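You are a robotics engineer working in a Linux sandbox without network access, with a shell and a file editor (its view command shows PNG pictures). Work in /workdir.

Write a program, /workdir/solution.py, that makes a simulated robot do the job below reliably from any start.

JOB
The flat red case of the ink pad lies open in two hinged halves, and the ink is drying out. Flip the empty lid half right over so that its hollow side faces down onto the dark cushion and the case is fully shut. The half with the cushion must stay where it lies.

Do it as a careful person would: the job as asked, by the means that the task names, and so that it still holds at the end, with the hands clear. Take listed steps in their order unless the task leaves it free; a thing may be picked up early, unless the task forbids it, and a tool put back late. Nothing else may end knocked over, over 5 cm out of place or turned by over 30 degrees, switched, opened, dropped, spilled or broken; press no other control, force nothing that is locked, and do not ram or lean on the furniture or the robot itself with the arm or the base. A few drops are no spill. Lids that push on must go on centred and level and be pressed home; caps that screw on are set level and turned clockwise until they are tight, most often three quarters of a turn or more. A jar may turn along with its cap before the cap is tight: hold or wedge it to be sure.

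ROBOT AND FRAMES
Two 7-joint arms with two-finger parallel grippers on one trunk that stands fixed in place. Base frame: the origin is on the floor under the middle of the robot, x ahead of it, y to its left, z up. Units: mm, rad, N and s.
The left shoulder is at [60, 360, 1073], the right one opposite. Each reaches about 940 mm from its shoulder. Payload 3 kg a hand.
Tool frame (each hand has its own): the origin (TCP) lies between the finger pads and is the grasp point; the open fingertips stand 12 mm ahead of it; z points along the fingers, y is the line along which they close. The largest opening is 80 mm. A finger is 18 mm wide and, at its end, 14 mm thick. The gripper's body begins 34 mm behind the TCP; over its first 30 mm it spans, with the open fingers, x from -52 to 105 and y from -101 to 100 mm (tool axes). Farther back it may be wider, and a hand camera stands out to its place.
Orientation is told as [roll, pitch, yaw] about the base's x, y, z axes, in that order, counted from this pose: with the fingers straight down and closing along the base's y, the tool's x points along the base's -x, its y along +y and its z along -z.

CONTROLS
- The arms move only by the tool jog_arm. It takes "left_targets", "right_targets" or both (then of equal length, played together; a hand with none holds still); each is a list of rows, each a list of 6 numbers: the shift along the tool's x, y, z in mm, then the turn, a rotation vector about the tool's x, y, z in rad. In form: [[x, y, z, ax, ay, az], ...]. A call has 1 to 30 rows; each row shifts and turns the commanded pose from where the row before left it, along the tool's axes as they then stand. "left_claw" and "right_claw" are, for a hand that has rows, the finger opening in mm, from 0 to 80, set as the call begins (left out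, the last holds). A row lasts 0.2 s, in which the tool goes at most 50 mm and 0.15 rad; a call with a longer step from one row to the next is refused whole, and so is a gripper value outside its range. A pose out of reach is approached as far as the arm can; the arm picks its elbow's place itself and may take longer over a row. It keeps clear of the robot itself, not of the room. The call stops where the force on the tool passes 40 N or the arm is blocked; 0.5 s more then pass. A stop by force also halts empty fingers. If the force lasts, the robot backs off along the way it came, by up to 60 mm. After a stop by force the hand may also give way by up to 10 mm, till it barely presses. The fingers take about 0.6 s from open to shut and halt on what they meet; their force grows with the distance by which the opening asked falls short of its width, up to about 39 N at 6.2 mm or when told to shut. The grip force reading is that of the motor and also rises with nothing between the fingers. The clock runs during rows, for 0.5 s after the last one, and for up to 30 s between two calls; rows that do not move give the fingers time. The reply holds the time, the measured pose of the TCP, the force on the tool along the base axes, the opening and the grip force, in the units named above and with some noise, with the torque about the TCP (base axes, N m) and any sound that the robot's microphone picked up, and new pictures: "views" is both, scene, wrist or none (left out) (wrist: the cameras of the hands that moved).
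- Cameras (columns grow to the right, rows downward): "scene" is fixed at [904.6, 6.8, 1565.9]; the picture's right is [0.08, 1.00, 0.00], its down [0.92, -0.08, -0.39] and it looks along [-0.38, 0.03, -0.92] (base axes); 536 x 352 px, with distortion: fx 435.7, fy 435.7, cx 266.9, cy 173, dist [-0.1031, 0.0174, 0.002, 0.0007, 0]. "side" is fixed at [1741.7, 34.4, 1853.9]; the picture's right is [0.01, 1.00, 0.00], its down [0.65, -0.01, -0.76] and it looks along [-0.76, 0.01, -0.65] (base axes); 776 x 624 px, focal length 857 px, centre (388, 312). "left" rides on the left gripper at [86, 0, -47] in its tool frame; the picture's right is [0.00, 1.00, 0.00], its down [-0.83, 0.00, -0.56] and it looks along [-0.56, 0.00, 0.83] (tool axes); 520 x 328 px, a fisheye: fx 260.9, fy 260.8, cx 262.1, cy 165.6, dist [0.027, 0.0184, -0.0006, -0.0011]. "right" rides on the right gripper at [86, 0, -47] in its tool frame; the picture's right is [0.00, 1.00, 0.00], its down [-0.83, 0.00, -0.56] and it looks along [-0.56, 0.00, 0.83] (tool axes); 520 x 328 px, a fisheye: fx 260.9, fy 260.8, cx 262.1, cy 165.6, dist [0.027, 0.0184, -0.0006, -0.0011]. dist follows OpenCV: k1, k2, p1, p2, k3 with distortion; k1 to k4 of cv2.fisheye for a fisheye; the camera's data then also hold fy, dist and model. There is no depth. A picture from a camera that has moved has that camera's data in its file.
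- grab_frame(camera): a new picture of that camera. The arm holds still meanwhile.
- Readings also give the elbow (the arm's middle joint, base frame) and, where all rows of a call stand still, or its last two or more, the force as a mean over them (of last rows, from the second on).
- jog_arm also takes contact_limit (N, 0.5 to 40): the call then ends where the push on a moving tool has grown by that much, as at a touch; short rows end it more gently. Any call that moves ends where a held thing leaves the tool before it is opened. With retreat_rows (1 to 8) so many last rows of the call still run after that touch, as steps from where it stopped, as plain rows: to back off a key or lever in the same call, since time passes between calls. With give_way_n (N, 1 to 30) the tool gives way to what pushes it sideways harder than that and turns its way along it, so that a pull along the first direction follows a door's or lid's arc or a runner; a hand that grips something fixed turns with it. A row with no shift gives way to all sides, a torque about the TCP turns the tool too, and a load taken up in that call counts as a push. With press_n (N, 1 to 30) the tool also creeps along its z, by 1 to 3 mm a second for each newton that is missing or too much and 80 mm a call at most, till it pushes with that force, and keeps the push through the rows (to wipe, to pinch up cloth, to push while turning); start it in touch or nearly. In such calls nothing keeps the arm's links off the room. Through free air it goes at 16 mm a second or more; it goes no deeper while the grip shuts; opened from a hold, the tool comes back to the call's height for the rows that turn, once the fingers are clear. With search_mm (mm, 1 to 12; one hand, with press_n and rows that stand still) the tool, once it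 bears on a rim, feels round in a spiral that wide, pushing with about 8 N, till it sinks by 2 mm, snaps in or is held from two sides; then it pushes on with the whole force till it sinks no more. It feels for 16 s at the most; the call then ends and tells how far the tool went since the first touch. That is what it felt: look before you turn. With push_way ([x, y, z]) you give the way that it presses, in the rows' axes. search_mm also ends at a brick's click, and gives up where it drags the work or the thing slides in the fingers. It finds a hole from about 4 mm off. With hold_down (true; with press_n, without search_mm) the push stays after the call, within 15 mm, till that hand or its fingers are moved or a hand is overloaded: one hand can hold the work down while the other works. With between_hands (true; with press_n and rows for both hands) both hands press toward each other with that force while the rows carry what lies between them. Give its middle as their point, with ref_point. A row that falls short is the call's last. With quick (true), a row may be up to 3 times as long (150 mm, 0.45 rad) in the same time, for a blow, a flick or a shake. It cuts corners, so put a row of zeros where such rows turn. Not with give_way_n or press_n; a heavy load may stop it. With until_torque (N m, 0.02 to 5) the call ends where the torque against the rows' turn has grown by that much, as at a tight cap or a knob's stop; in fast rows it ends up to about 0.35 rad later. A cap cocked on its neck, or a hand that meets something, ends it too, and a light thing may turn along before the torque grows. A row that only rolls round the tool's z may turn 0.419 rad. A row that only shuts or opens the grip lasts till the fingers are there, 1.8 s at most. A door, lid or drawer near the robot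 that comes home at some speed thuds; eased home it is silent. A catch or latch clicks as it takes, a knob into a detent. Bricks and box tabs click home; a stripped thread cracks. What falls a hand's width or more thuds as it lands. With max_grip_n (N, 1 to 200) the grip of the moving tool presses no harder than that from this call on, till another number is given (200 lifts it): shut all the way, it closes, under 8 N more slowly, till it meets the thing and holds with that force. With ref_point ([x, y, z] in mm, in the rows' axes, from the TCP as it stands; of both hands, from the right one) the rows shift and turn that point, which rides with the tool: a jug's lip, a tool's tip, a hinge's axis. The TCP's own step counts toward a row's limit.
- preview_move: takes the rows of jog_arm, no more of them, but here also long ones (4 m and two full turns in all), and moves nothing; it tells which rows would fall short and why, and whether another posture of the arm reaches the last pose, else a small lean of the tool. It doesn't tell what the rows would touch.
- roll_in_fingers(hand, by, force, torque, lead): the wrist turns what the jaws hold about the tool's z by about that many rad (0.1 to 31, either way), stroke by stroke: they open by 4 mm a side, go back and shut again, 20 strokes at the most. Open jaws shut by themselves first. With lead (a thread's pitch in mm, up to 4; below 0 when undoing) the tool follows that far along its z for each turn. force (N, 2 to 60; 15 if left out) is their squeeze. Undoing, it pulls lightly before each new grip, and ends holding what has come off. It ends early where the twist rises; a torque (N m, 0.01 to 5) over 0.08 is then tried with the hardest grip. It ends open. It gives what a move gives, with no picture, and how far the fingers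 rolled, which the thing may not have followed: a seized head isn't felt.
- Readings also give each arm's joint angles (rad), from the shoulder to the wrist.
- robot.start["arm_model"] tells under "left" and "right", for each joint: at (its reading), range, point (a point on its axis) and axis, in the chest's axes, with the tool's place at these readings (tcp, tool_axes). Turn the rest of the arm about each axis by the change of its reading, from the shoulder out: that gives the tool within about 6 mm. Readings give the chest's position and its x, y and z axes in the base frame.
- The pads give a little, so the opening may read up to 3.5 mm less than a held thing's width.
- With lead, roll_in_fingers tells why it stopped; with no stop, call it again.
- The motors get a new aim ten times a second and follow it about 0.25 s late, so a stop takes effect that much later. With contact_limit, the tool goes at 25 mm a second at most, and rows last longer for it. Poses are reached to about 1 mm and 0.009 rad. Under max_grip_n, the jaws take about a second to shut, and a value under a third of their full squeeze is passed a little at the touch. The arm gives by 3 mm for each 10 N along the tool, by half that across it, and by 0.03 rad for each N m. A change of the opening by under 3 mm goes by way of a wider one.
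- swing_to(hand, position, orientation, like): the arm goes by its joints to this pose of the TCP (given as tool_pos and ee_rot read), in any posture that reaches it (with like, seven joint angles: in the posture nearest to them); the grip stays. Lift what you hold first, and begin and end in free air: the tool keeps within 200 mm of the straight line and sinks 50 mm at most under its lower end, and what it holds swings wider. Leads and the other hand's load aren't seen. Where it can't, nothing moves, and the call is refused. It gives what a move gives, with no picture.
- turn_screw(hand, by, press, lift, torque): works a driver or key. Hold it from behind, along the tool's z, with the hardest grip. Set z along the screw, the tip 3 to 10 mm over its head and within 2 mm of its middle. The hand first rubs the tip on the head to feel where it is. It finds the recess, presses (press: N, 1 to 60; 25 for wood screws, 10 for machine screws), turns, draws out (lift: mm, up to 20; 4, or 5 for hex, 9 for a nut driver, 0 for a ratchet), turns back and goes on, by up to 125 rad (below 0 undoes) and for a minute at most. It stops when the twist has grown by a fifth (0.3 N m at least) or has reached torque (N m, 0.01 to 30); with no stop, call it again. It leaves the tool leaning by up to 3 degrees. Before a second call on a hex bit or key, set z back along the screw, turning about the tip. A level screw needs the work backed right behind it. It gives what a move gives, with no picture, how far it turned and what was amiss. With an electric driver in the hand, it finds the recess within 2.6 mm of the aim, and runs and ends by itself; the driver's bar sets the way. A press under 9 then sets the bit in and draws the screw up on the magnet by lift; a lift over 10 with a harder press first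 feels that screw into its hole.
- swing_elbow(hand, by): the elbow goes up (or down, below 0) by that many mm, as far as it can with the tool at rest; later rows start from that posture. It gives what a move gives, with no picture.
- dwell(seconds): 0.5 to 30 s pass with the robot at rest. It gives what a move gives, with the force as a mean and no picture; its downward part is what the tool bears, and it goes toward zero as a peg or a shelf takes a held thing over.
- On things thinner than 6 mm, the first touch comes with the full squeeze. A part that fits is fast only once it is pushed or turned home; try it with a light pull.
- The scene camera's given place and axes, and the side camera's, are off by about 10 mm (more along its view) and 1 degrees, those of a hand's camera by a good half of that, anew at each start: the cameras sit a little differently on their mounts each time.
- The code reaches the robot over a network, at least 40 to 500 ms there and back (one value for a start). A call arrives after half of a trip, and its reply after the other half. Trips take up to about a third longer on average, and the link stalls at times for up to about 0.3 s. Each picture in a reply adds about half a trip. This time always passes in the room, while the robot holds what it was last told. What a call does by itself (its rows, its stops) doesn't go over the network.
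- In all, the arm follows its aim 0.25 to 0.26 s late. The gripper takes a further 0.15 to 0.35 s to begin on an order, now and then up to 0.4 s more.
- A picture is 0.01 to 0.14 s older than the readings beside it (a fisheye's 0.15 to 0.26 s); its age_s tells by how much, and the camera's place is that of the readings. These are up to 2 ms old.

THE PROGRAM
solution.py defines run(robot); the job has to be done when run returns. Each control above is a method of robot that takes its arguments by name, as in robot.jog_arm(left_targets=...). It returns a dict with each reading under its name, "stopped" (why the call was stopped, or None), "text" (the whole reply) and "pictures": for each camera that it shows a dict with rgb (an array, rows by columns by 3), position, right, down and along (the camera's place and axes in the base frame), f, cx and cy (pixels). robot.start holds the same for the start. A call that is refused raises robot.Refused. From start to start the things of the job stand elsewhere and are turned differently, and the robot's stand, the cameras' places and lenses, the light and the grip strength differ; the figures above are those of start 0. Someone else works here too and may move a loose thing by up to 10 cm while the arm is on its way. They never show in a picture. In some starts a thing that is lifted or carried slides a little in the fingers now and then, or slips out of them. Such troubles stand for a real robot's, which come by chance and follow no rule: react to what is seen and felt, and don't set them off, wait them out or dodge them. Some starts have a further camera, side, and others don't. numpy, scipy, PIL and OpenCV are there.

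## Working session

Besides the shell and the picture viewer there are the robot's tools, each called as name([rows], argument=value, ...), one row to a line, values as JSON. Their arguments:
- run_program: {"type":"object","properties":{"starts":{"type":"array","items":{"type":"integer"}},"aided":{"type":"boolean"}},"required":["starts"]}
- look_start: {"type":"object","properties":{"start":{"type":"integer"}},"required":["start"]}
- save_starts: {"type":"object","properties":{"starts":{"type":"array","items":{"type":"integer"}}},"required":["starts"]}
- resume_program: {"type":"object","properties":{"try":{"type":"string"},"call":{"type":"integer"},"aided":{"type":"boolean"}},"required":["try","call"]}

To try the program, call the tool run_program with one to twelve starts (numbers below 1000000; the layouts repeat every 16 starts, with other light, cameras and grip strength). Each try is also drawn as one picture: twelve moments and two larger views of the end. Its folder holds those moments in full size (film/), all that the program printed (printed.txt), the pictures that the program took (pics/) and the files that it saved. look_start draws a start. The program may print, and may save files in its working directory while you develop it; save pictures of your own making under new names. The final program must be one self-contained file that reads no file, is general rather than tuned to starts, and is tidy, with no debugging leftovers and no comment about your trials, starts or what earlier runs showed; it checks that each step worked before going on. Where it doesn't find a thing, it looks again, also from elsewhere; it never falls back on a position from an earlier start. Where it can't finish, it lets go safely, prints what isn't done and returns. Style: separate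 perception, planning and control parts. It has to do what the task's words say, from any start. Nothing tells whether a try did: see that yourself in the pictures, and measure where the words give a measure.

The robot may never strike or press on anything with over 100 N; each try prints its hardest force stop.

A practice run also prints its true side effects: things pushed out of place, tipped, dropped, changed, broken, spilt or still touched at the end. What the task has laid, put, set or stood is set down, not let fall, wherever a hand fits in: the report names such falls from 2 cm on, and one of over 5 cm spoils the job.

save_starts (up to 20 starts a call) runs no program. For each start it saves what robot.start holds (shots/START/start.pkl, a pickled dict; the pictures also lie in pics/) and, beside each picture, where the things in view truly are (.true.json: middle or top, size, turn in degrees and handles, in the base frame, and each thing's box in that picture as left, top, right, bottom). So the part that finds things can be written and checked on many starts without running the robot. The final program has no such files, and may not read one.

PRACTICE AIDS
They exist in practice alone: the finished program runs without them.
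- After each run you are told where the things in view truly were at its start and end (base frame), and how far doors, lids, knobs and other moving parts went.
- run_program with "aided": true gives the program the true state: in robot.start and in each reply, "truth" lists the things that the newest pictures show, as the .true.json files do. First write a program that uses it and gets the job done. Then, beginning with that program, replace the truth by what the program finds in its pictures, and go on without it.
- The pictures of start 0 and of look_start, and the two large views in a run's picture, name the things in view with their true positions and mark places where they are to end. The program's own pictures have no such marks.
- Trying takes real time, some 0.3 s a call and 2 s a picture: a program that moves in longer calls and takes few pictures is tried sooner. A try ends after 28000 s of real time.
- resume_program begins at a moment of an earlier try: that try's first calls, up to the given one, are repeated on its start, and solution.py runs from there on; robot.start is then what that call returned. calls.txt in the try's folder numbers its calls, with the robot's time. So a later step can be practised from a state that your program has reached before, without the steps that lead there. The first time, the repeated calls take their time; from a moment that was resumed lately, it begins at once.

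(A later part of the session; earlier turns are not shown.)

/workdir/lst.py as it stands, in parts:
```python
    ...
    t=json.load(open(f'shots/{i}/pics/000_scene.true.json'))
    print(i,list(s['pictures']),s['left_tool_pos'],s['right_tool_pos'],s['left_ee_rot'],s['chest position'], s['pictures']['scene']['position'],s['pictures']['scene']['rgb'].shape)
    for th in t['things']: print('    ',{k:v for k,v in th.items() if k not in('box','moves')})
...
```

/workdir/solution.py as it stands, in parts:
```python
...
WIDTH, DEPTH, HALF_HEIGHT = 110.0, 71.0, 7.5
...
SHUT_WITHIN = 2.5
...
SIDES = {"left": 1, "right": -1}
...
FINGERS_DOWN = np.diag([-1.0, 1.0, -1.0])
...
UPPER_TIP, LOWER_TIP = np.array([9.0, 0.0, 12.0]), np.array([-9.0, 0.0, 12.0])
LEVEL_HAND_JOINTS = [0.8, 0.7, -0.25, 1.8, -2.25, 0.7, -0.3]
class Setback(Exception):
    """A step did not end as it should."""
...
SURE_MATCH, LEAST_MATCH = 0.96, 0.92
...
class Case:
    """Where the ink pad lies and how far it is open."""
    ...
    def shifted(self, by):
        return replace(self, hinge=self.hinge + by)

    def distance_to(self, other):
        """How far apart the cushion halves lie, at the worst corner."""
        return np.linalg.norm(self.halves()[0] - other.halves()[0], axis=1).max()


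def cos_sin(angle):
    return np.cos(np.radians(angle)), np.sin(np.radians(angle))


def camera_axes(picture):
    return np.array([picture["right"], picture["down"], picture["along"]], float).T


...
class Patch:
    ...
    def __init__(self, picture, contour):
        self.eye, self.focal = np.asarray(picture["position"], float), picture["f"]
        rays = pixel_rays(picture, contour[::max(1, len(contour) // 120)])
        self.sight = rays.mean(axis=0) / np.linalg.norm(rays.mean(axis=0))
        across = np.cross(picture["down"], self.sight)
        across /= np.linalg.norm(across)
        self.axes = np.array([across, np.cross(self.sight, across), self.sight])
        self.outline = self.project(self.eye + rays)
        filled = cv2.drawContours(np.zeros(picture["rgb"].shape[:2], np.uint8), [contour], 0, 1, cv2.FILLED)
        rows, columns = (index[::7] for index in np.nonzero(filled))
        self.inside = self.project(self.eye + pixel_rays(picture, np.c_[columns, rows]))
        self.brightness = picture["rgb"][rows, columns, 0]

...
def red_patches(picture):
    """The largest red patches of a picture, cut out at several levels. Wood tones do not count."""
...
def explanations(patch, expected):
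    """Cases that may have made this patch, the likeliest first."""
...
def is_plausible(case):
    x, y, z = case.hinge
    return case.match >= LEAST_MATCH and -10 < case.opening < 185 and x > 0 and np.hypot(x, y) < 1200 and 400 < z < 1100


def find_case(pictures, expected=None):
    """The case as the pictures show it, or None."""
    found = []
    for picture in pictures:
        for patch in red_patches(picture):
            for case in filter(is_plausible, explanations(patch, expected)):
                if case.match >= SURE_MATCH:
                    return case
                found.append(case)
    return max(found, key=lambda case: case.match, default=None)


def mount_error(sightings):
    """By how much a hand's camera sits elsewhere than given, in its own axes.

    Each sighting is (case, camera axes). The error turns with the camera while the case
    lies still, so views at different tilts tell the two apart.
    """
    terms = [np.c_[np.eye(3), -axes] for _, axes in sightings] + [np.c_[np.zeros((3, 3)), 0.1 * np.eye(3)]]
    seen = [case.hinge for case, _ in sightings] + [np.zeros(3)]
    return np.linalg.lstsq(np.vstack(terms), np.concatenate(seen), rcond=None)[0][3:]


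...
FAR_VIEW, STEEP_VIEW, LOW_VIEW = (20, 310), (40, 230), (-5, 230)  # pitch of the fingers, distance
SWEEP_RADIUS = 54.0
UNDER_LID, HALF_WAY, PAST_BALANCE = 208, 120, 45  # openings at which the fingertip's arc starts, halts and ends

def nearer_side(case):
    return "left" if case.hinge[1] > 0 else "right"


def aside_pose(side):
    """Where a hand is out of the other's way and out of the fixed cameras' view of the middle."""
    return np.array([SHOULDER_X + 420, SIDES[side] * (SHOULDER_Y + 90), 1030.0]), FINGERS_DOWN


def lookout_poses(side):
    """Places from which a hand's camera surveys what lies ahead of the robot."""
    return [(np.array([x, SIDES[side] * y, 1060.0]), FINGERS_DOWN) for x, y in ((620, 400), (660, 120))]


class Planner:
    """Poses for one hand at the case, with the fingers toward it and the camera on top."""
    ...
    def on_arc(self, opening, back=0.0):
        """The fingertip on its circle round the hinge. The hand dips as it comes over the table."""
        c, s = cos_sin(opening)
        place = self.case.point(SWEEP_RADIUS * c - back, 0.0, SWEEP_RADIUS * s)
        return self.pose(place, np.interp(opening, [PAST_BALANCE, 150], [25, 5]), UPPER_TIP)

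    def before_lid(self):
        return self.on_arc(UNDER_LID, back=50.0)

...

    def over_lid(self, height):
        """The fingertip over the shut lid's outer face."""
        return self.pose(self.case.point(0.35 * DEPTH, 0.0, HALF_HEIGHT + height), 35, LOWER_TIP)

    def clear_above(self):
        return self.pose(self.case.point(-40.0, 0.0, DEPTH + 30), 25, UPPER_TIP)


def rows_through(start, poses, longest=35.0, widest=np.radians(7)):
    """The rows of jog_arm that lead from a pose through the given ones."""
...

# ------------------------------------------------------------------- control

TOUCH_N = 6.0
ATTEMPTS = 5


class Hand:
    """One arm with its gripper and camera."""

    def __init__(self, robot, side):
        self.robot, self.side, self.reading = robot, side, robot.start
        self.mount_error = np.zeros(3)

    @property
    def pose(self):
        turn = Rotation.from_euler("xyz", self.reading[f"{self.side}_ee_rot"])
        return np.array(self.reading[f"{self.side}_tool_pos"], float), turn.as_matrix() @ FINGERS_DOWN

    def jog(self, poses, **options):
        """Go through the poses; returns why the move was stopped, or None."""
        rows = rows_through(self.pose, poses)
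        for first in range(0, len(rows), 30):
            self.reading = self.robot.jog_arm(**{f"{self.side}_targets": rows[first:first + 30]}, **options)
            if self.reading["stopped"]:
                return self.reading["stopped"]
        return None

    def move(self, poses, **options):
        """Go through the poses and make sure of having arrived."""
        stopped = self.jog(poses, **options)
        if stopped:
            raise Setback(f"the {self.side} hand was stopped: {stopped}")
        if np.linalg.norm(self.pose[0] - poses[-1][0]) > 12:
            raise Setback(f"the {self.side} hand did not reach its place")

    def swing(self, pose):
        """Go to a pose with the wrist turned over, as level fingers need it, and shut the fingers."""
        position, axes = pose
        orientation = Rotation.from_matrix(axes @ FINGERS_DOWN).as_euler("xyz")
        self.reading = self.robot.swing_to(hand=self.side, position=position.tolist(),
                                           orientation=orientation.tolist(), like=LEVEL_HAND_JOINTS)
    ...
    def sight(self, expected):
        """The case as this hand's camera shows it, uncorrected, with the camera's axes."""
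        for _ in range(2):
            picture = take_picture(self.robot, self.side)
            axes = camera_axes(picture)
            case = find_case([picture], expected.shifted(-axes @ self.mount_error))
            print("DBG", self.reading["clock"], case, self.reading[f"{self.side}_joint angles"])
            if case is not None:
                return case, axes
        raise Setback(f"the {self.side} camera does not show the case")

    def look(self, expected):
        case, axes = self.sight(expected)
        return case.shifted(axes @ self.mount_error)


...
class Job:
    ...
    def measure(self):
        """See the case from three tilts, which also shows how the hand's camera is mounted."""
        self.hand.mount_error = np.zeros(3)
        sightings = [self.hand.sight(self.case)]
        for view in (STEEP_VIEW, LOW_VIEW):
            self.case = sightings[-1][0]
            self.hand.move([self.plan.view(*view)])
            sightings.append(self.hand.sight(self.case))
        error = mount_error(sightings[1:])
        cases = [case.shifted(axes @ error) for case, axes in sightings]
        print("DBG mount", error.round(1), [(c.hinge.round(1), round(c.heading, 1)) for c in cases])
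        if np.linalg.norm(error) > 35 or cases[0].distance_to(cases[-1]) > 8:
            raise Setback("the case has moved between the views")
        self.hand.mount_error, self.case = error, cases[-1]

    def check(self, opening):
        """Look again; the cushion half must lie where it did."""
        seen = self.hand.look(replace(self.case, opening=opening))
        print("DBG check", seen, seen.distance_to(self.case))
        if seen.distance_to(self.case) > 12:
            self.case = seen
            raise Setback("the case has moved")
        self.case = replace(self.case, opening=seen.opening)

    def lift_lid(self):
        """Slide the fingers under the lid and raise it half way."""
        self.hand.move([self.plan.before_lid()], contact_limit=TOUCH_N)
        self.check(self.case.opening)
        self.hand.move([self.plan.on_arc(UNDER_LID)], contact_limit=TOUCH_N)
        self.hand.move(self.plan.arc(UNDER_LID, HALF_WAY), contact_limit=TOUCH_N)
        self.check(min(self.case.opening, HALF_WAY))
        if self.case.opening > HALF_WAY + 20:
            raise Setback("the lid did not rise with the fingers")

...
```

run_program(starts=[9,14,15,4])

```text
start 9: the program ran to its end; ended at 36 s after 17 calls; force stops 0; side effects: none; picture: runs/009_start9/film.png
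truly, at the start (base frame, mm): ink pad lid middle [713.0, 0.0, 762.0], turned to 179.0 degrees (shut 0.0, open 179.0); ink pad middle [785.0, 0.0, 767.0], turned 90.0 degrees
truly, at the end (base frame, mm): ink pad lid middle [785.0, 0.0, 774.0], turned to -0.0 degrees (shut 0.0, open 179.0); ink pad middle [785.0, 0.0, 767.0], turned 90.0 degrees
truly, parts that move: ink pad lid turns from 0 (shut) to 179 (open) degrees: 179 at the start, -0 to 179 on the way, -0 at the end
DBG 7.5 Case(hinge=array([733.07316216,  -2.56911309, 785.6131447 ]), heading=np.float64(0.3266304292826874), opening=179.0, match=np.float64(0.9844844117732516)) [0.949, 0.314, -0.218, 2.22, -2.096, 0.775, -0.513]
DBG 9.1 Case(hinge=array([740.51700192,  -2.27176723, 789.45504864]), heading=np.float64(0.20607649070589673), opening=179.0, match=np.float64(0.9880080378557076)) [0.756, 0.511, -0.239, 1.913, -1.672, 0.326, -1.009]
DBG 11.4 Case(hinge=array([727.63916795,  -2.24753925, 777.89293445]), heading=np.float64(0.19246188617194093), opening=179.0, match=np.float64(0.9839870721316292)) [1.07, 0.817, -0.255, 2.061, -2.222, 1.335, -0.108]
DBG mount [ 0.1 -1.4 22. ] [(array([747.1,  -2.6, 768.6]), np.float64(0.3)), (array([747.9,  -2.4, 768.7]), np.float64(0.2)), (array([747.5,  -2.3, 768.3]), np.float64(0.2))]
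DBG 16.2 Case(hinge=array([729.99017674,  -2.61544698, 780.29646013]), heading=np.float64(0.19640812199801871), opening=179.0, match=np.float64(0.9837089064481515)) [0.948, 1.014, -0.22, 1.817, -2.248, 1.136, -0.122]
DBG check Case(hinge=array([747.99334413,  -2.73967533, 767.58436841]), heading=np.float64(0.19640812199801871), opening=179.0, match=np.float64(0.9837089064481515)) 0.9833655748326298
DBG 24.1 Case(hinge=array([731.93472164,  -2.63448808, 781.88770039]), heading=np.float64(0.09666225006921536), opening=np.float64(112.9244987191748), match=np.float64(0.9621274493660464)) [0.846, 0.897, -0.264, 1.71, -2.286, 0.848, -0.26]
DBG check Case(hinge=array([748.57838738,  -2.73515612, 767.44219611]), heading=np.float64(0.09666225006921536), opening=np.float64(112.9244987191748), match=np.float64(0.9621274493660464)) 1.5642740537372641
DBG 34.3 Case(hinge=array([726.9865972 ,  -2.39390856, 778.28311263]), heading=np.float64(0.4633640469336626), opening=np.float64(0.09375967324481685), match=np.float64(0.9915201973481345)) [1.035, 0.881, -0.23, 2.004, -2.234, 1.351, -0.098]
DBG check Case(hinge=array([746.88100982,  -2.3766401 , 768.7974453 ]), heading=np.float64(0.4633640469336626), opening=np.float64(0.09375967324481685), match=np.float64(0.9915201973481345)) 1.0309384068288578
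The ink pad is shut.

start 14: the program ran to its end; ended at 34 s after 17 calls; force stops 0; side effects: none; picture: runs/009_start14/film.png
truly, at the start (base frame, mm): ink pad lid middle [813.0, 50.0, 762.0], turned to 179.0 degrees (shut 0.0, open 179.0); ink pad middle [885.0, 50.0, 767.0], turned 90.0 degrees
truly, at the end (base frame, mm): ink pad lid middle [886.0, 50.0, 774.0], turned to -0.0 degrees (shut 0.0, open 179.0); ink pad middle [886.0, 50.0, 767.0], turned 90.0 degrees
truly, parts that move: ink pad lid turns from 0 (shut) to 179 (open) degrees: 179 at the start, -0 to 179 on the way, -0 at the end
DBG 7.8 Case(hinge=array([852.30080508,  48.24580319, 756.71529965]), heading=np.float64(0.19822797043889295), opening=179.0, match=np.float64(0.9820388497545208)) [0.791, 0.511, -0.267, 1.955, -2.218, 0.621, -0.464]
DBG 9.4 Case(hinge=array([849.26673655,  46.33252806, 757.09301074]), heading=np.float64(-0.21989660672505806), opening=179.0, match=np.float64(0.9870580386924617)) [0.56, 0.782, -0.234, 1.564, -1.524, 0.188, -1.239]
DBG 12.6 Case(hinge=array([856.34569714,  47.22698555, 759.94281756]), heading=np.float64(0.24340953468825433), opening=179.0, match=np.float64(0.9846511627906976)) [0.887, 1.012, -0.297, 1.785, -2.365, 1.229, -0.058]
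DBG mount [-0.  -2.7 -9.2] [(array([849.1,  48.2, 765.7]), np.float64(0.2)), (array([849.4,  46.3, 766.7]), np.float64(-0.2)), (array([849.6,  47.3, 766.8]), np.float64(0.2))]
DBG 16.9 Case(hinge=array([856.2174189 ,  46.49761772, 757.90234129]), heading=np.float64(-0.14729544640704262), opening=179.0, match=np.float64(0.9790444258172674)) [0.778, 1.129, -0.262, 1.559, -2.368, 0.979, -0.14]
DBG check Case(hinge=array([850.83471252,  46.47445973, 765.82690329]), heading=np.float64(-0.14729544640704262), opening=179.0, match=np.float64(0.9790444258172674)) 2.266498082625523
DBG 24.8 Case(hinge=array([855.53859672,  47.08584993, 757.54755924]), heading=np.float64(0.04762959951256107), opening=np.float64(112.82010364279292), match=np.float64(0.9693289934902354)) [0.674, 1.066, -0.279, 1.377, -2.34, 0.675, -0.304]
DBG check Case(hinge=array([850.95227242,  47.01788274, 765.95824592]), heading=np.float64(0.04762959951256107), opening=np.float64(112.82010364279292), match=np.float64(0.9693289934902354)) 1.7996481751277635
DBG 31.9 Case(hinge=array([855.44181801,  48.11526257, 760.43223778]), heading=np.float64(-0.01327985011397459), opening=np.float64(0.3152185364397187), match=np.float64(0.986846038863976)) [0.853, 0.967, -0.262, 1.812, -2.386, 1.23, -0.093]
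DBG check Case(hinge=array([848.78637596,  48.12546097, 767.32359629]), heading=np.float64(-0.01327985011397459), opening=np.float64(0.3152185364397187), match=np.float64(0.986846038863976)) 1.4643968062985542
The ink pad is shut.

start 15: the program ran to its end; ended at 31 s after 17 calls; force stops 0; side effects: none; picture: runs/009_start15/film.png
truly, at the start (base frame, mm): ink pad lid middle [763.0, 0.0, 762.0], turned to 179.0 degrees (shut 0.0, open 179.0); ink pad middle [835.0, 0.0, 767.0], turned 90.0 degrees
truly, at the end (base frame, mm): ink pad lid middle [836.0, -1.0, 774.0], turned to -0.0 degrees (shut 0.0, open 179.0); ink pad middle [836.0, -1.0, 767.0], turned 90.0 degrees
truly, parts that move: ink pad lid turns from 0 (shut) to 179 (open) degrees: 179 at the start, -0 to 179 on the way, -0 at the end
DBG 7.5 Case(hinge=array([800.35332775,  -2.8384715 , 771.82007767]), heading=np.float64(-0.09382003504643421), opening=179.0, match=np.float64(0.9895868221538836)) [0.84, 0.442, -0.223, 2.026, -2.169, 0.661, -0.513]
DBG 8.9 Case(hinge=array([801.35063404,  -1.49009136, 771.08467425]), heading=np.float64(0.1954201886519229), opening=179.0, match=np.float64(0.9887910065084479)) [0.644, 0.675, -0.194, 1.686, -1.538, 0.291, -1.183]
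DBG 11.1 Case(hinge=array([797.05332872,  -3.12951073, 769.80557071]), heading=np.float64(-0.06669000663350744), opening=179.0, match=np.float64(0.9831618841364375)) [1.018, 0.956, -0.3, 1.861, -2.251, 1.25, -0.101]
DBG mount [0.1 2.1 5.3] [(array([801.8,  -2.8, 766.3]), np.float64(-0.1)), (array([800.8,  -1.6, 765.4]), np.float64(0.2)), (array([800.7,  -3.2, 765.4]), np.float64(-0.1))]
DBG 14.9 Case(hinge=array([797.50875127,  -2.55634402, 769.28010148]), heading=np.float64(-0.011147941028525565), opening=179.0, match=np.float64(0.9855328158080452)) [0.899, 1.093, -0.267, 1.653, -2.271, 1.033, -0.15]
DBG check Case(hinge=array([800.30167742,  -2.64123205, 764.30900309]), heading=np.float64(-0.011147941028525565), opening=179.0, match=np.float64(0.9855328158080452)) 1.2950449509049813
DBG 22.4 Case(hinge=array([801.46082898,  -3.20870955, 770.02373421]), heading=np.float64(0.19417146175644007), opening=np.float64(113.9202218330024), match=np.float64(0.9699205448354143)) [0.792, 1.009, -0.286, 1.494, -2.258, 0.744, -0.312]
DBG check Case(hinge=array([803.74102414,  -3.25591988, 764.79745673]), heading=np.float64(0.19417146175644007), opening=np.float64(113.9202218330024), match=np.float64(0.9699205448354143)) 3.390813163874804
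DBG 29.0 Case(hinge=array([799.39079816,  -3.93306382, 770.54891369]), heading=np.float64(0.6346673256203132), opening=np.float64(0.5564212727887776), match=np.float64(0.9785510377285703)) [0.993, 0.958, -0.271, 1.859, -2.257, 1.272, -0.115]
DBG check Case(hinge=array([803.01089208,  -3.99657111, 766.14356413]), heading=np.float64(0.6346673256203132), opening=np.float64(0.5564212727887776), match=np.float64(0.9785510377285703)) 3.224140816676635
The ink pad is shut.

start 4: the program ran to its end; ended at 33 s after 17 calls; force stops 0; side effects: none; picture: runs/009_start4/film.png
truly, at the start (base frame, mm): ink pad lid middle [713.0, -50.0, 762.0], turned to 179.0 degrees (shut 0.0, open 179.0); ink pad middle [785.0, -50.0, 767.0], turned 90.0 degrees
truly, at the end (base frame, mm): ink pad lid middle [786.0, -50.0, 774.0], turned to -0.0 degrees (shut 0.0, open 179.0); ink pad middle [786.0, -50.0, 767.0], turned 90.0 degrees
truly, parts that move: ink pad lid turns from 0 (shut) to 179 (open) degrees: 179 at the start, -0 to 179 on the way, -0 at the end
DBG 7.4 Case(hinge=array([748.86964004, -49.29828368, 763.91798877]), heading=np.float64(0.13724007678533212), opening=179.0, match=np.float64(0.9836316674675637)) [0.913, 0.293, -0.243, 2.255, -2.159, 0.761, -0.475]
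DBG 9.2 Case(hinge=array([746.10574078, -48.82275854, 763.21522165]), heading=np.float64(0.0572814678585587), opening=179.0, match=np.float64(0.9869326916649956)) [0.716, 0.546, -0.286, 1.906, -1.854, 0.265, -0.85]
DBG 11.7 Case(hinge=array([747.93451559, -48.79901728, 763.99738527]), heading=np.float64(-0.0548663822617641), opening=179.0, match=np.float64(0.984481922517377)) [0.981, 0.848, -0.22, 2.11, -2.299, 1.398, -0.024]
DBG mount [-0.  -0.7 -2.5] [(array([748. , -49.3, 766.3]), np.float64(0.1)), (array([746.1, -48.8, 765.8]), np.float64(0.1)), (array([746.1, -48.8, 765.8]), np.float64(-0.1))]
DBG 15.8 Case(hinge=array([747.74973191, -48.16927163, 762.11903422]), heading=np.float64(0.13884390653058176), opening=179.0, match=np.float64(0.9840122117779384)) [0.88, 0.981, -0.206, 1.916, -2.334, 1.187, -0.07]
DBG check Case(hinge=array([746.25937966, -48.11448902, 764.17738454]), heading=np.float64(0.13884390653058176), opening=179.0, match=np.float64(0.9840122117779384)) 1.879239582227398
DBG 23.9 Case(hinge=array([748.68486639, -48.07633064, 762.26108781]), heading=np.float64(0.14068844430241256), opening=np.float64(115.13786547818182), match=np.float64(0.9658199228620827)) [0.784, 0.846, -0.248, 1.812, -2.384, 0.88, -0.19]
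DBG check Case(hinge=array([747.42104665, -48.04947797, 764.46629139]), heading=np.float64(0.14068844430241256), opening=np.float64(115.13786547818182), match=np.float64(0.9658199228620827)) 2.216486911435987
DBG 31.1 Case(hinge=array([750.44522777, -49.11887655, 764.17597064]), heading=np.float64(0.02788103133156028), opening=np.float64(0.5915390175602673), match=np.float64(0.9822152183701035)) [0.984, 0.85, -0.222, 2.107, -2.29, 1.403, -0.035]
DBG check Case(hinge=array([748.62705098, -49.09218958, 765.95188955]), heading=np.float64(0.02788103133156028), opening=np.float64(0.5915390175602673), match=np.float64(0.9822152183701035)) 2.602814470099645
The ink pad is shut.
```

View /workdir/runs/009_start15/film.png

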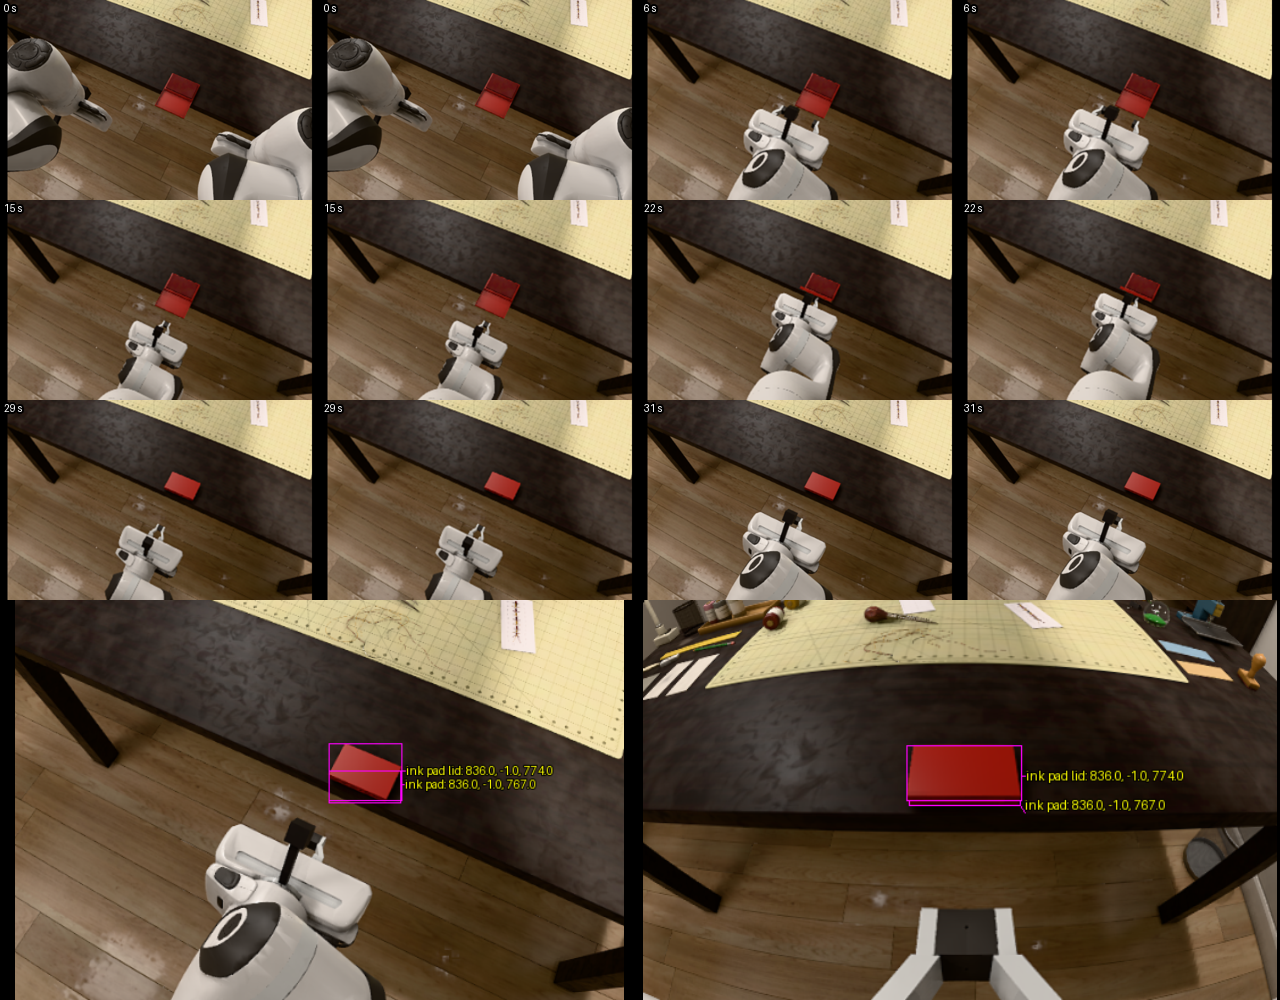

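```bash
cd /workdir; python3 - <<'E'
s=open('solution.py').read()
s=s.replace('''            print("DBG", self.reading["clock"], case, self.reading[f"{self.side}_joint angles"])\n''','')
s=s.replace('''print("DBG mount", error.round(1), [(c.hinge.round(1), round(c.heading, 1)) for c in cases])''','''print("DBG mount", error.round(1), cases[-1].hinge.round(1), round(cases[0].distance_to(cases[-1]), 1))''')
s=s.replace('''print("DBG check", seen, seen.distance_to(self.case))''','''print("DBG check", round(seen.opening, 1), round(seen.match, 3), round(seen.distance_to(self.case), 1), end="; ")''')
open('solution.py','w').write(s)
E
grep -n DBG solution.py
```

```text
422:        print("DBG mount", error.round(1), cases[-1].hinge.round(1), round(cases[0].distance_to(cases[-1]), 1))
430:        print("DBG check", round(seen.opening, 1), round(seen.match, 3), round(seen.distance_to(self.case), 1), end="; ")
```

run_program(starts=[200,201,202,203,204,205,206,207,208,209,210,211])

```text
start 200: the program ran to its end; ended at 32 s after 17 calls; force stops 0; side effects: none; picture: runs/010_start200/film.png
truly, at the start (base frame, mm): ink pad lid middle [813.0, -50.0, 762.0], turned to 179.0 degrees (shut 0.0, open 179.0); ink pad middle [885.0, -50.0, 767.0], turned 90.0 degrees
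truly, at the end (base frame, mm): ink pad lid middle [887.0, -50.0, 774.0], turned to -0.0 degrees (shut 0.0, open 179.0); ink pad middle [887.0, -50.0, 767.0], turned 90.0 degrees
truly, parts that move: ink pad lid turns from 0 (shut) to 179 (open) degrees: 179 at the start, -0 to 179 on the way, -0 at the end
DBG mount [ 0.   1.1 -1. ] [847.6 -50.1 766.9] 2.4
DBG check 179.0 0.982 1.5; DBG check 116.4 0.968 4.1; DBG check 0.8 0.98 3.2; The ink pad is shut.

start 201: the program ran to its end; ended at 33 s after 17 calls; force stops 0; side effects: none; picture: runs/010_start201/film.png
truly, at the start (base frame, mm): ink pad lid middle [713.0, 0.0, 762.0], turned to 179.0 degrees (shut 0.0, open 179.0); ink pad middle [785.0, 0.0, 767.0], turned 90.0 degrees
truly, at the end (base frame, mm): ink pad lid middle [786.0, 0.0, 774.0], turned to -0.0 degrees (shut 0.0, open 179.0); ink pad middle [786.0, 0.0, 767.0], turned 90.0 degrees
truly, parts that move: ink pad lid turns from 0 (shut) to 179 (open) degrees: 179 at the start, -0 to 179 on the way, -0 at the end
DBG mount [-0.   6.8  4.6] [749.3  -0.9 765. ] 1.3
DBG check 179.0 0.982 2.2; DBG check 112.6 0.967 2.3; DBG check 0.6 0.977 1.9; The ink pad is shut.

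start 202: the program ran to its end; ended at 32 s after 17 calls; force stops 0; side effects: none; picture: runs/010_start202/film.png
truly, at the start (base frame, mm): ink pad lid middle [713.0, 0.0, 762.0], turned to 179.0 degrees (shut 0.0, open 179.0)
truly, at the end (base frame, mm): ink pad lid middle [786.0, 0.0, 774.0], turned to -0.0 degrees (shut 0.0, open 179.0); ink pad middle [786.0, 0.0, 767.0], turned 90.0 degrees
truly, parts that move: ink pad lid turns from 0 (shut) to 179 (open) degrees: 179 at the start, -0 to 179 on the way, -0 at the end
DBG mount [-0.1  5.4 16.3] [749.2  -1.2 767.4] 2.3
DBG check 179.0 0.984 3.6; DBG check 112.7 0.968 3.8; DBG check 1.1 0.983 1.8; The ink pad is shut.

start 203: the program ran to its end; ended at 38 s after 17 calls; force stops 0; side effects: none; picture: runs/010_start203/film.png
truly, at the start (base frame, mm): ink pad lid middle [813.0, 50.0, 762.0], turned to 179.0 degrees (shut 0.0, open 179.0)
truly, at the end (base frame, mm): ink pad lid middle [886.0, 50.0, 774.0], turned to -0.0 degrees (shut 0.0, open 179.0); ink pad middle [886.0, 50.0, 767.0], turned 90.0 degrees
truly, parts that move: ink pad lid turns from 0 (shut) to 179 (open) degrees: 179 at the start, -0 to 179 on the way, -0 at the end
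DBG mount [-0.   6.3 -3.4] [846.8  51.3 764.6] 1.0
DBG check 179.0 0.984 2.4; DBG check 116.9 0.965 3.1; DBG check 0.1 0.974 1.4; The ink pad is shut.

start 204: the program ran to its end; ended at 34 s after 17 calls; force stops 0; side effects: none; picture: runs/010_start204/film.png
truly, at the start (base frame, mm): ink pad lid middle [763.0, 50.0, 762.0], turned to 179.0 degrees (shut 0.0, open 179.0); ink pad middle [835.0, 50.0, 767.0], turned 90.0 degrees
truly, at the end (base frame, mm): ink pad lid middle [836.0, 50.0, 774.0], turned to -0.0 degrees (shut 0.0, open 179.0); ink pad middle [836.0, 50.0, 767.0], turned 90.0 degrees
truly, parts that move: ink pad lid turns from 0 (shut) to 179 (open) degrees: 179 at the start, -0 to 179 on the way, -0 at the end
DBG mount [ 0.  -5.   5.8] [797.9  44.3 766. ] 1.3
DBG check 179.0 0.983 2.1; DBG check 115.4 0.965 3.0; DBG check 0.9 0.986 0.6; The ink pad is shut.

start 205: the program ran to its end; ended at 32 s after 17 calls; force stops 0; side effects: none; picture: runs/010_start205/film.png
truly, at the start (base frame, mm): ink pad lid middle [813.0, 0.0, 762.0], turned to 179.0 degrees (shut 0.0, open 179.0); ink pad middle [885.0, 0.0, 767.0], turned 90.0 degrees
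truly, at the end (base frame, mm): ink pad lid middle [886.0, 0.0, 774.0], turned to -0.0 degrees (shut 0.0, open 179.0); ink pad middle [886.0, 0.0, 767.0], turned 90.0 degrees
truly, parts that move: ink pad lid turns from 0 (shut) to 179 (open) degrees: 179 at the start, -0 to 179 on the way, -0 at the end
DBG mount [-0.  -0.  10.8] [848.3  -0.9 765.7] 2.3
DBG check 179.0 0.987 3.2; DBG check 112.6 0.975 2.7; DBG check 0.9 0.982 0.8; The ink pad is shut.

start 206: the program ran to its end; ended at 34 s after 17 calls; force stops 0; side effects: none; picture: runs/010_start206/film.png
truly, at the start (base frame, mm): ink pad lid middle [813.0, 50.0, 762.0], turned to 179.0 degrees (shut 0.0, open 179.0)
truly, at the end (base frame, mm): ink pad lid middle [885.0, 50.0, 774.0], turned to -0.0 degrees (shut 0.0, open 179.0); ink pad middle [885.0, 50.0, 767.0], turned 90.0 degrees
truly, parts that move: ink pad lid turns from 0 (shut) to 179 (open) degrees: 179 at the start, -0 to 179 on the way, -0 at the end
DBG mount [-0.1  6.3 -2.2] [846.9  43.7 765. ] 1.4
DBG check 179.0 0.982 1.9; DBG check 113.5 0.972 2.6; DBG check 0.7 0.983 1.9; The ink pad is shut.

start 207: the program ran to its end; ended at 33 s after 17 calls; force stops 0; side effects: none; picture: runs/010_start207/film.png
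truly, at the start (base frame, mm): ink pad lid middle [763.0, 0.0, 762.0], turned to 179.0 degrees (shut 0.0, open 179.0); ink pad middle [835.0, 0.0, 767.0], turned 90.0 degrees
truly, at the end (base frame, mm): ink pad lid middle [836.0, 0.0, 774.0], turned to -0.0 degrees (shut 0.0, open 179.0); ink pad middle [836.0, 0.0, 767.0], turned 90.0 degrees
truly, parts that move: ink pad lid turns from 0 (shut) to 179 (open) degrees: 179 at the start, -0 to 179 on the way, -0 at the end
DBG mount [ 0.  -1.5 -5.8] [798.4   1.4 767.2] 1.2
DBG check 179.0 0.978 2.1; DBG check 112.9 0.974 2.3; DBG check -0.2 0.975 1.4; The ink pad is shut.

start 208: the program ran to its end; ended at 36 s after 17 calls; force stops 0; side effects: none; picture: runs/010_start208/film.png
truly, at the start (base frame, mm): ink pad lid middle [713.0, 0.0, 762.0], turned to 179.0 degrees (shut 0.0, open 179.0); ink pad middle [785.0, 0.0, 767.0], turned 90.0 degrees
truly, at the end (base frame, mm): ink pad lid middle [786.0, 0.0, 774.0], turned to -0.0 degrees (shut 0.0, open 179.0); ink pad middle [786.0, 0.0, 767.0], turned 90.0 degrees
truly, parts that move: ink pad lid turns from 0 (shut) to 179 (open) degrees: 179 at the start, -0 to 179 on the way, -0 at the end
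DBG mount [-0.  -6.4  3.1] [7.493e+02 3.000e-01 7.664e+02] 1.4
DBG check 179.0 0.977 2.2; DBG check 111.9 0.965 2.1; DBG check 0.2 0.973 0.9; The ink pad is shut.

start 209: the program ran to its end; ended at 36 s after 17 calls; force stops 0; side effects: none; picture: runs/010_start209/film.png
truly, at the start (base frame, mm): ink pad lid middle [713.0, -50.0, 762.0], turned to 179.0 degrees (shut 0.0, open 179.0); ink pad middle [785.0, -50.0, 767.0], turned 90.0 degrees
truly, at the end (base frame, mm): ink pad lid middle [786.0, -50.0, 774.0], turned to -0.0 degrees (shut 0.0, open 179.0); ink pad middle [786.0, -50.0, 767.0], turned 90.0 degrees
truly, parts that move: ink pad lid turns from 0 (shut) to 179 (open) degrees: 179 at the start, -0 to 179 on the way, -0 at the end
DBG mount [  0.1  -4.1 -14.6] [749.7 -47.6 765.5] 1.2
DBG check 179.0 0.988 1.2; DBG check 113.8 0.98 1.8; DBG check 0.5 0.976 1.9; The ink pad is shut.

start 210: the program ran to its end; ended at 32 s after 17 calls; force stops 0; side effects: none; picture: runs/010_start210/film.png
truly, at the start (base frame, mm): ink pad lid middle [763.0, -50.0, 762.0], turned to 179.0 degrees (shut 0.0, open 179.0); ink pad middle [835.0, -50.0, 767.0], turned 90.0 degrees
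truly, at the end (base frame, mm): ink pad lid middle [836.0, -50.0, 774.0], turned to -0.0 degrees (shut 0.0, open 179.0); ink pad middle [836.0, -50.0, 767.0], turned 90.0 degrees
truly, parts that move: ink pad lid turns from 0 (shut) to 179 (open) degrees: 179 at the start, -0 to 179 on the way, -0 at the end
DBG mount [-0.  -2.  -5.9] [797.3 -44.3 766.1] 0.7
DBG check 179.0 0.985 1.7; DBG check 115.0 0.975 2.3; DBG check 1.0 0.993 2.6; The ink pad is shut.

start 211: the program ran to its end; ended at 32 s after 17 calls; force stops 0; side effects: none; picture: runs/010_start211/film.png
truly, at the start (base frame, mm): ink pad lid middle [713.0, -50.0, 762.0], turned to 179.0 degrees (shut 0.0, open 179.0); ink pad middle [785.0, -50.0, 767.0], turned 90.0 degrees
truly, at the end (base frame, mm): ink pad lid middle [786.0, -50.0, 774.0], turned to -0.0 degrees (shut 0.0, open 179.0); ink pad middle [786.0, -50.0, 767.0], turned 90.0 degrees
truly, parts that move: ink pad lid turns from 0 (shut) to 179 (open) degrees: 179 at the start, -0 to 179 on the way, -0 at the end
DBG mount [-0.1  0.5 -2.7] [749.6 -55.9 766.2] 0.8
DBG check 179.0 0.98 2.4; DBG check 111.7 0.965 2.4; DBG check 0.3 0.975 0.3; The ink pad is shut.
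```

```bash
cd /workdir; python3 - <<'E'
s=open('solution.py').read()
head=s[:s.index('# ------------------------------------------------------------------- control')]
head=head.replace('''UNDER_LID, HALF_WAY, PAST_BALANCE = 208, 120, 45  # openings at which the fingertip's arc starts, halts and ends''',
'''UNDER_LID, RAISED, PAST_BALANCE = 208, 145, 45  # openings at which the fingertip's arc starts, halts and ends''')
head=head.replace('''    def over_lid(self, height):''','''    def arc_back(self, position):
        """The way back along the arc from the place on it that is nearest to a TCP position."""
        nearest = min(range(PAST_BALANCE, UNDER_LID + 1), key=lambda at: np.linalg.norm(self.on_arc(at)[0] - position))
        return self.arc(nearest, UNDER_LID)

    def way_out(self, pose):
        """Level away from the case until the fingers are clear of the lid, then up."""
        position, axes = pose
        forward = np.array([*cos_sin(self.yaw), 0.0])
        gap = (self.case.hinge - position) @ forward
        return [(position - forward * max(0.0, DEPTH + 70 - gap), axes), self.view(*FAR_VIEW)]

    def over_lid(self, height):''')
head=head.replace('''    x, y, z = case.hinge
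    return case.match >= LEAST_MATCH and -10 < case.opening < 185 and x > 0 and np.hypot(x, y) < 1200 and 400 < z < 1100
''','''    x, y, z = case.hinge
    before_robot = x > 0 and np.hypot(x, y) < 1200 and 400 < z < 1100
    return before_robot and case.match >= LEAST_MATCH and -10 < case.opening < 185
''')
tail='''# ------------------------------------------------------------------- control

TOUCH_N = 6.0
ATTEMPTS = 4


def take_picture(robot, camera):
    return robot.grab_frame(camera=camera)["pictures"][camera]


class Hand:
    """One arm with its gripper and camera."""

    def __init__(self, robot, side):
        self.robot, self.side, self.reading = robot, side, robot.start
        self.mount_error = np.zeros(3)

    @property
    def pose(self):
        turn = Rotation.from_euler("xyz", self.reading[f"{self.side}_ee_rot"])
        return np.array(self.reading[f"{self.side}_tool_pos"], float), turn.as_matrix() @ FINGERS_DOWN

    def jog(self, poses, **options):
        """Go through the poses as far as possible; returns why the move was stopped, or None."""
        rows = rows_through(self.pose, poses)
        for first in range(0, len(rows), 30):
            self.reading = self.robot.jog_arm(**{f"{self.side}_targets": rows[first:first + 30]}, **options)
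            if self.reading["stopped"]:
                return self.reading["stopped"]
        return None

    def move(self, poses, **options):
        """Go through the poses and make sure of having arrived."""
        stopped = self.jog(poses, **options)
        if stopped:
            raise Setback(f"the {self.side} hand was stopped: {stopped}")
        if np.linalg.norm(self.pose[0] - poses[-1][0]) > 12:
            raise Setback(f"the {self.side} hand did not reach its place")

    def swing(self, pose, joints):
        """Go to a pose through free air, in the posture nearest to the given joint angles."""
        position, axes = pose
        orientation = Rotation.from_matrix(axes @ FINGERS_DOWN).as_euler("xyz")
        self.reading = self.robot.swing_to(hand=self.side, position=position.tolist(),
                                           orientation=orientation.tolist(), like=list(joints))
        if self.reading["stopped"]:
            raise Setback(f"the {self.side} arm was stopped: {self.reading['stopped']}")

    def shut_fingers(self):
        self.move([self.pose] * 3, **{f"{self.side}_claw": 0})

    def sight(self, expected):
        """The case as this hand's camera shows it, and the camera's axes."""
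        for _ in range(2):
            picture = take_picture(self.robot, self.side)
            axes = camera_axes(picture)
            correction = axes @ self.mount_error
            case = find_case([picture], expected.shifted(-correction))
            if case is not None:
                return case.shifted(correction), axes
        raise Setback(f"the {self.side} camera does not show the case")


class Job:
    """The steps of shutting the ink pad, each checked before the next."""

    def __init__(self, robot):
        self.robot = robot
        self.hands = {side: Hand(robot, side) for side in SIDES}
        self.fixed_cameras = [name for name in robot.start["pictures"] if name not in SIDES]
        self.start_pictures = list(robot.start["pictures"].values())
        self.hand = None  # the hand that is at the case
        self.case = None  # the case as last seen

    @property
    def plan(self):
        return Planner(self.hand.side, self.case)

    def pictures(self):
        """Pictures to search: as the cameras stand, then with the hands aside, then from other places."""
        while self.start_pictures:
            yield self.start_pictures.pop(0)
        if self.hand is not None:
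            for camera in [self.hand.side] + self.fixed_cameras:
                yield take_picture(self.robot, camera)
        self.leave()
        for side, hand in self.hands.items():
            hand.move([aside_pose(side)])
        for camera in self.fixed_cameras:
            yield take_picture(self.robot, camera)
        for side, hand in self.hands.items():
            for pose in lookout_poses(side):
                hand.move([pose])
                yield take_picture(self.robot, side)
            hand.move([aside_pose(side)])

    def search(self):
        """Find roughly where the case lies."""
        self.start_pictures = self.start_pictures if self.case is None else []
        for picture in self.pictures():
            case = find_case(picture, self.case)
            if case is not None:
                self.case = case
                return
        raise Setback("the case is not to be seen")

    def leave(self):
        """Send the working hand aside, in the posture that it started in."""
        if self.hand is not None:
            self.hand.swing(aside_pose(self.hand.side), self.robot.start[f"{self.hand.side}_joint angles"])
            self.hand = None

    def approach(self):
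        """Bring the nearer hand before the case, the other one out of its way."""
        side = nearer_side(self.case)
        if self.hand is not None and self.hand.side != side and abs(self.case.hinge[1]) > 25:
            self.leave()
        if self.hand is None:
            other = next(name for name in SIDES if name != side)
            self.hands[other].move([aside_pose(other)])
        hand = self.hand or self.hands[side]
        hand.swing(Planner(hand.side, self.case).view(*FAR_VIEW), LEVEL_HAND_JOINTS)
        self.hand = hand
        hand.shut_fingers()

    def measure(self):
        """See the case at three tilts: two give the camera's mount error, the third must agree."""
        sightings = [self.hand.sight(self.case)]
        for view in (STEEP_VIEW, LOW_VIEW):
            self.case = sightings[-1][0]
            self.hand.move([self.plan.view(*view)])
            sightings.append(self.hand.sight(self.case))
        error = mount_error(sightings[1:])
        first, _, last = (case.shifted(axes @ error) for case, axes in sightings)
        print("DBG mount", error.round(1), last.hinge.round(1), round(last.heading, 1), round(last.opening, 1), round(first.distance_to(last), 1))
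        if np.linalg.norm(error) > 40 or first.distance_to(last) > 8:
            self.case = sightings[-1][0]
            raise Setback("the views of the case do not agree")
        self.hand.mount_error += error
        self.case = last

    def check(self, expected_opening):
        """See how far the lid is open; the cushion half must lie where it did."""
        seen, _ = self.hand.sight(replace(self.case, opening=expected_opening))
        print("DBG check", round(seen.opening, 1), round(seen.match, 3), round(seen.distance_to(self.case), 1), end="; ")
        if seen.distance_to(self.case) > 12:
            raise Setback("the case has moved")
        self.case = replace(self.case, opening=seen.opening)

    def reach_under_lid(self):
        self.hand.move([self.plan.before_lid()], contact_limit=TOUCH_N)
        self.check(self.case.opening)
        self.hand.move([self.plan.on_arc(UNDER_LID)], contact_limit=TOUCH_N)

    def flip_lid(self):
        """Carry the lid past its balance, so that it falls shut. After a setback, ease it down again."""
        try:
            self.hand.move(self.plan.arc(UNDER_LID, RAISED), contact_limit=TOUCH_N)
            self.check(min(self.case.opening, RAISED))
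            if self.case.opening > RAISED + 15:
                raise Setback("the lid did not rise with the fingers")
            stopped = self.hand.jog(self.plan.arc(RAISED, PAST_BALANCE), contact_limit=TOUCH_N)
            if stopped:
                raise Setback(f"the lid does not go over: {stopped}")
        except Setback:
            self.hand.jog(self.plan.arc_back(self.hand.pose[0]), contact_limit=TOUCH_N)
            raise

    def press_lid(self):
        """Press a lid home that has stayed ajar."""
        self.hand.move([self.plan.clear_above(), self.plan.over_lid(40)], contact_limit=TOUCH_N)
        self.hand.jog([self.plan.over_lid(-6)], contact_limit=TOUCH_N / 2)
        self.hand.jog([self.plan.over_lid(40)])

    def inspect(self):
        """Draw back to where a gap under the lid would show, and look."""
        self.hand.move([self.plan.clear_above(), self.plan.view(*LOW_VIEW)])
        self.check(0.0)

    def back_away(self):
        if self.hand is not None:
            self.hand.jog(self.plan.way_out(self.hand.pose))

    def attempt(self):
        self.search()
        self.approach()
        self.measure()
        if self.case.opening > PAST_BALANCE:
            self.reach_under_lid()
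            self.flip_lid()
            self.inspect()
        if SHUT_WITHIN < self.case.opening <= PAST_BALANCE:
            self.press_lid()
            self.inspect()
        if self.case.opening > SHUT_WITHIN:
            raise Setback(f"the lid stands open by {self.case.opening:.0f} degrees")


def run(robot):
    job = Job(robot)
    for _ in range(ATTEMPTS):
        try:
            job.attempt()
        except (Setback, robot.Refused) as reason:
            print(f"Setback: {reason}")
            job.back_away()
        else:
            job.back_away()
            print("The ink pad is shut.")
            return
    print("Not done: the ink pad's lid is not shut, or could not be seen to be.")
'''
s=head+tail
a=s.index('def find_case('); b=s.index('def mount_error(')
s=s[:a]+'''def find_case(picture, expected=None):
    """The case as a picture shows it, or None."""
    found = []
    for patch in red_patches(picture):
        for case in filter(is_plausible, explanations(patch, expected)):
            if case.match >= SURE_MATCH:
                return case
            found.append(case)
    return max(found, key=lambda case: case.match, default=None)


'''+s[b:]
s=s.replace('find_case([picture], ','find_case(picture, ')
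s=s.replace('''        self.start_pictures = list(robot.start["pictures"].values())
''','')
s=s.replace('''        while self.start_pictures:
            yield self.start_pictures.pop(0)
        if self.hand is not None:
''','''        if self.case is None:
            yield from self.robot.start["pictures"].values()
        if self.hand is not None:
''')
s=s.replace('''        self.start_pictures = self.start_pictures if self.case is None else []
''','')
open('main.py','w').write(s)
E
cat > harness.py <<'E'


# ---- throwaway test harness
_run = run
class Proxy:
    def __init__(s, robot):
        s.r = robot; s.Refused = robot.Refused; s.start = dict(robot.start); s.n = 0; s.tweak = lambda n, cam, p: p
    def __getattr__(s, k): return getattr(s.r, k)
    def grab_frame(s, camera):
        r = s.r.grab_frame(camera=camera); s.n += 1
        r['pictures'][camera] = s.tweak(s.n, camera, dict(r['pictures'][camera])); return r
def shift(p, d): return {**p, 'position': p['position'] + np.array(d, float)}
def blank(p): return {**p, 'rgb': p['rgb'][..., [1, 1, 2]].copy()}
def push(robot, P, pts):
    H = np.array([t for t in robot.start['truth'] if t['name'] == 'ink pad lid'][0]['pivot'])
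    c = Case(H, 0, 179); side = nearer_side(c); other = 'left' if side == 'right' else 'right'
    h, o = Hand(robot, side), Hand(robot, other); pl = Planner(side, c)
    o.move([aside_pose(other)]); h.swing(pl.view(*FAR_VIEW), LEVEL_HAND_JOINTS); h.shut_fingers()
    for k, q in enumerate(pts):
        g = pl.pose(H + q, 35, LOWER_TIP)
        h.jog([g], **({'contact_limit': 10} if 0 < k else {}))
    h.jog([pl.view(*FAR_VIEW)])
    h.swing(aside_pose(side), robot.start[side + '_joint angles'])
    h.jog([h.pose], views='both', **{side + '_claw': 80})
    print('after push', [(t['centre'], t.get('yaw'), t.get('now')) for t in h.reading['truth'] if 'ink' in t['name']])
    P.start.update({k: v for k, v in h.reading.items() if k != 'pictures'})
def run(robot):
    global PAST_BALANCE
    P = Proxy(robot); key = round(robot.start['left_tool_pos'][0], 1)
    no = {548.3: 0, 594.2: 1, 498.5: 2, 585.6: 3, 580.7: 4, 614.5: 5, 564.1: 6, 655.0: 7, 529.3: 8, 571.1: 9, 481.0: 10, 478.8: 11, 481.9: 12, 606.9: 13, 562.8: 14, 549.3: 15}
    i = no[min(no, key=lambda k: abs(k - key))]
    def moved(d, until):
        P.start['pictures'] = {k: shift(p, d) for k, p in robot.start['pictures'].items()}
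        P.tweak = lambda n, cam, p: shift(p, d) if n <= until else p
    if i == 5: print('moved 100 before first look'); moved([0, -100, 0], 0)
    if i == 1: print('moved between views'); moved([0, 80, 0], 2)
    if i == 2: print('moved before entry'); moved([-30, -60, 0], 3)
    if i == 3: print('moved after entry check'); moved([0, -95, 0], 4)
    if i == 6:
        print('no start pictures, no fixed cameras'); P.start['pictures'] = {k: blank(p) for k, p in robot.start['pictures'].items() if k != 'side'}
        P.tweak = lambda n, cam, p: p if cam in SIDES else blank(p)
    if i == 7: print('blind midway'); P.tweak = lambda n, cam, p: blank(p) if n in (5, 6) else p
    if i == 13:
        print('false ajar'); old = Job.inspect; cnt = []
        def insp(s):
            old(s)
            if not cnt: cnt.append(1); s.case = replace(s.case, opening=6.0)
        Job.inspect = insp
    if i == 12:
        print('lid left standing'); old = Planner.arc; cnt = []
        def arc(s, a, b):
            if b == PAST_BALANCE and not cnt: cnt.append(1); b = 92
            return old(s, a, b)
        Planner.arc = arc
    if i == 0: print('pushed in 30'); push(robot, P, [[-110, 0, -16], [-82, 0, -16], [-50, 0, -16], [-100, 0, -16]])
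    if i == 9: print('turned'); push(robot, P, [[-110, 55, -16], [-82, 55, -16], [-50, 55, -16], [-100, 55, -16]])
    if i == 10: print('turned other way'); push(robot, P, [[-110, -55, -16], [-82, -55, -16], [-50, -55, -16], [-100, -55, -16]])
    if i == 4: print('pushed in 70'); push(robot, P, [[-110, 0, -6], [-82, 0, -6], [-10, 0, -6], [-60, 0, 30]])
    if i == 8: print('never seen'); P.start['pictures'] = {k: blank(p) for k, p in robot.start['pictures'].items()}; P.tweak = lambda n, cam, p: blank(p)
    _run(P)
E
cat main.py harness.py > solution.py; python3 -m py_compile solution.py
```

```text
(no output)
```

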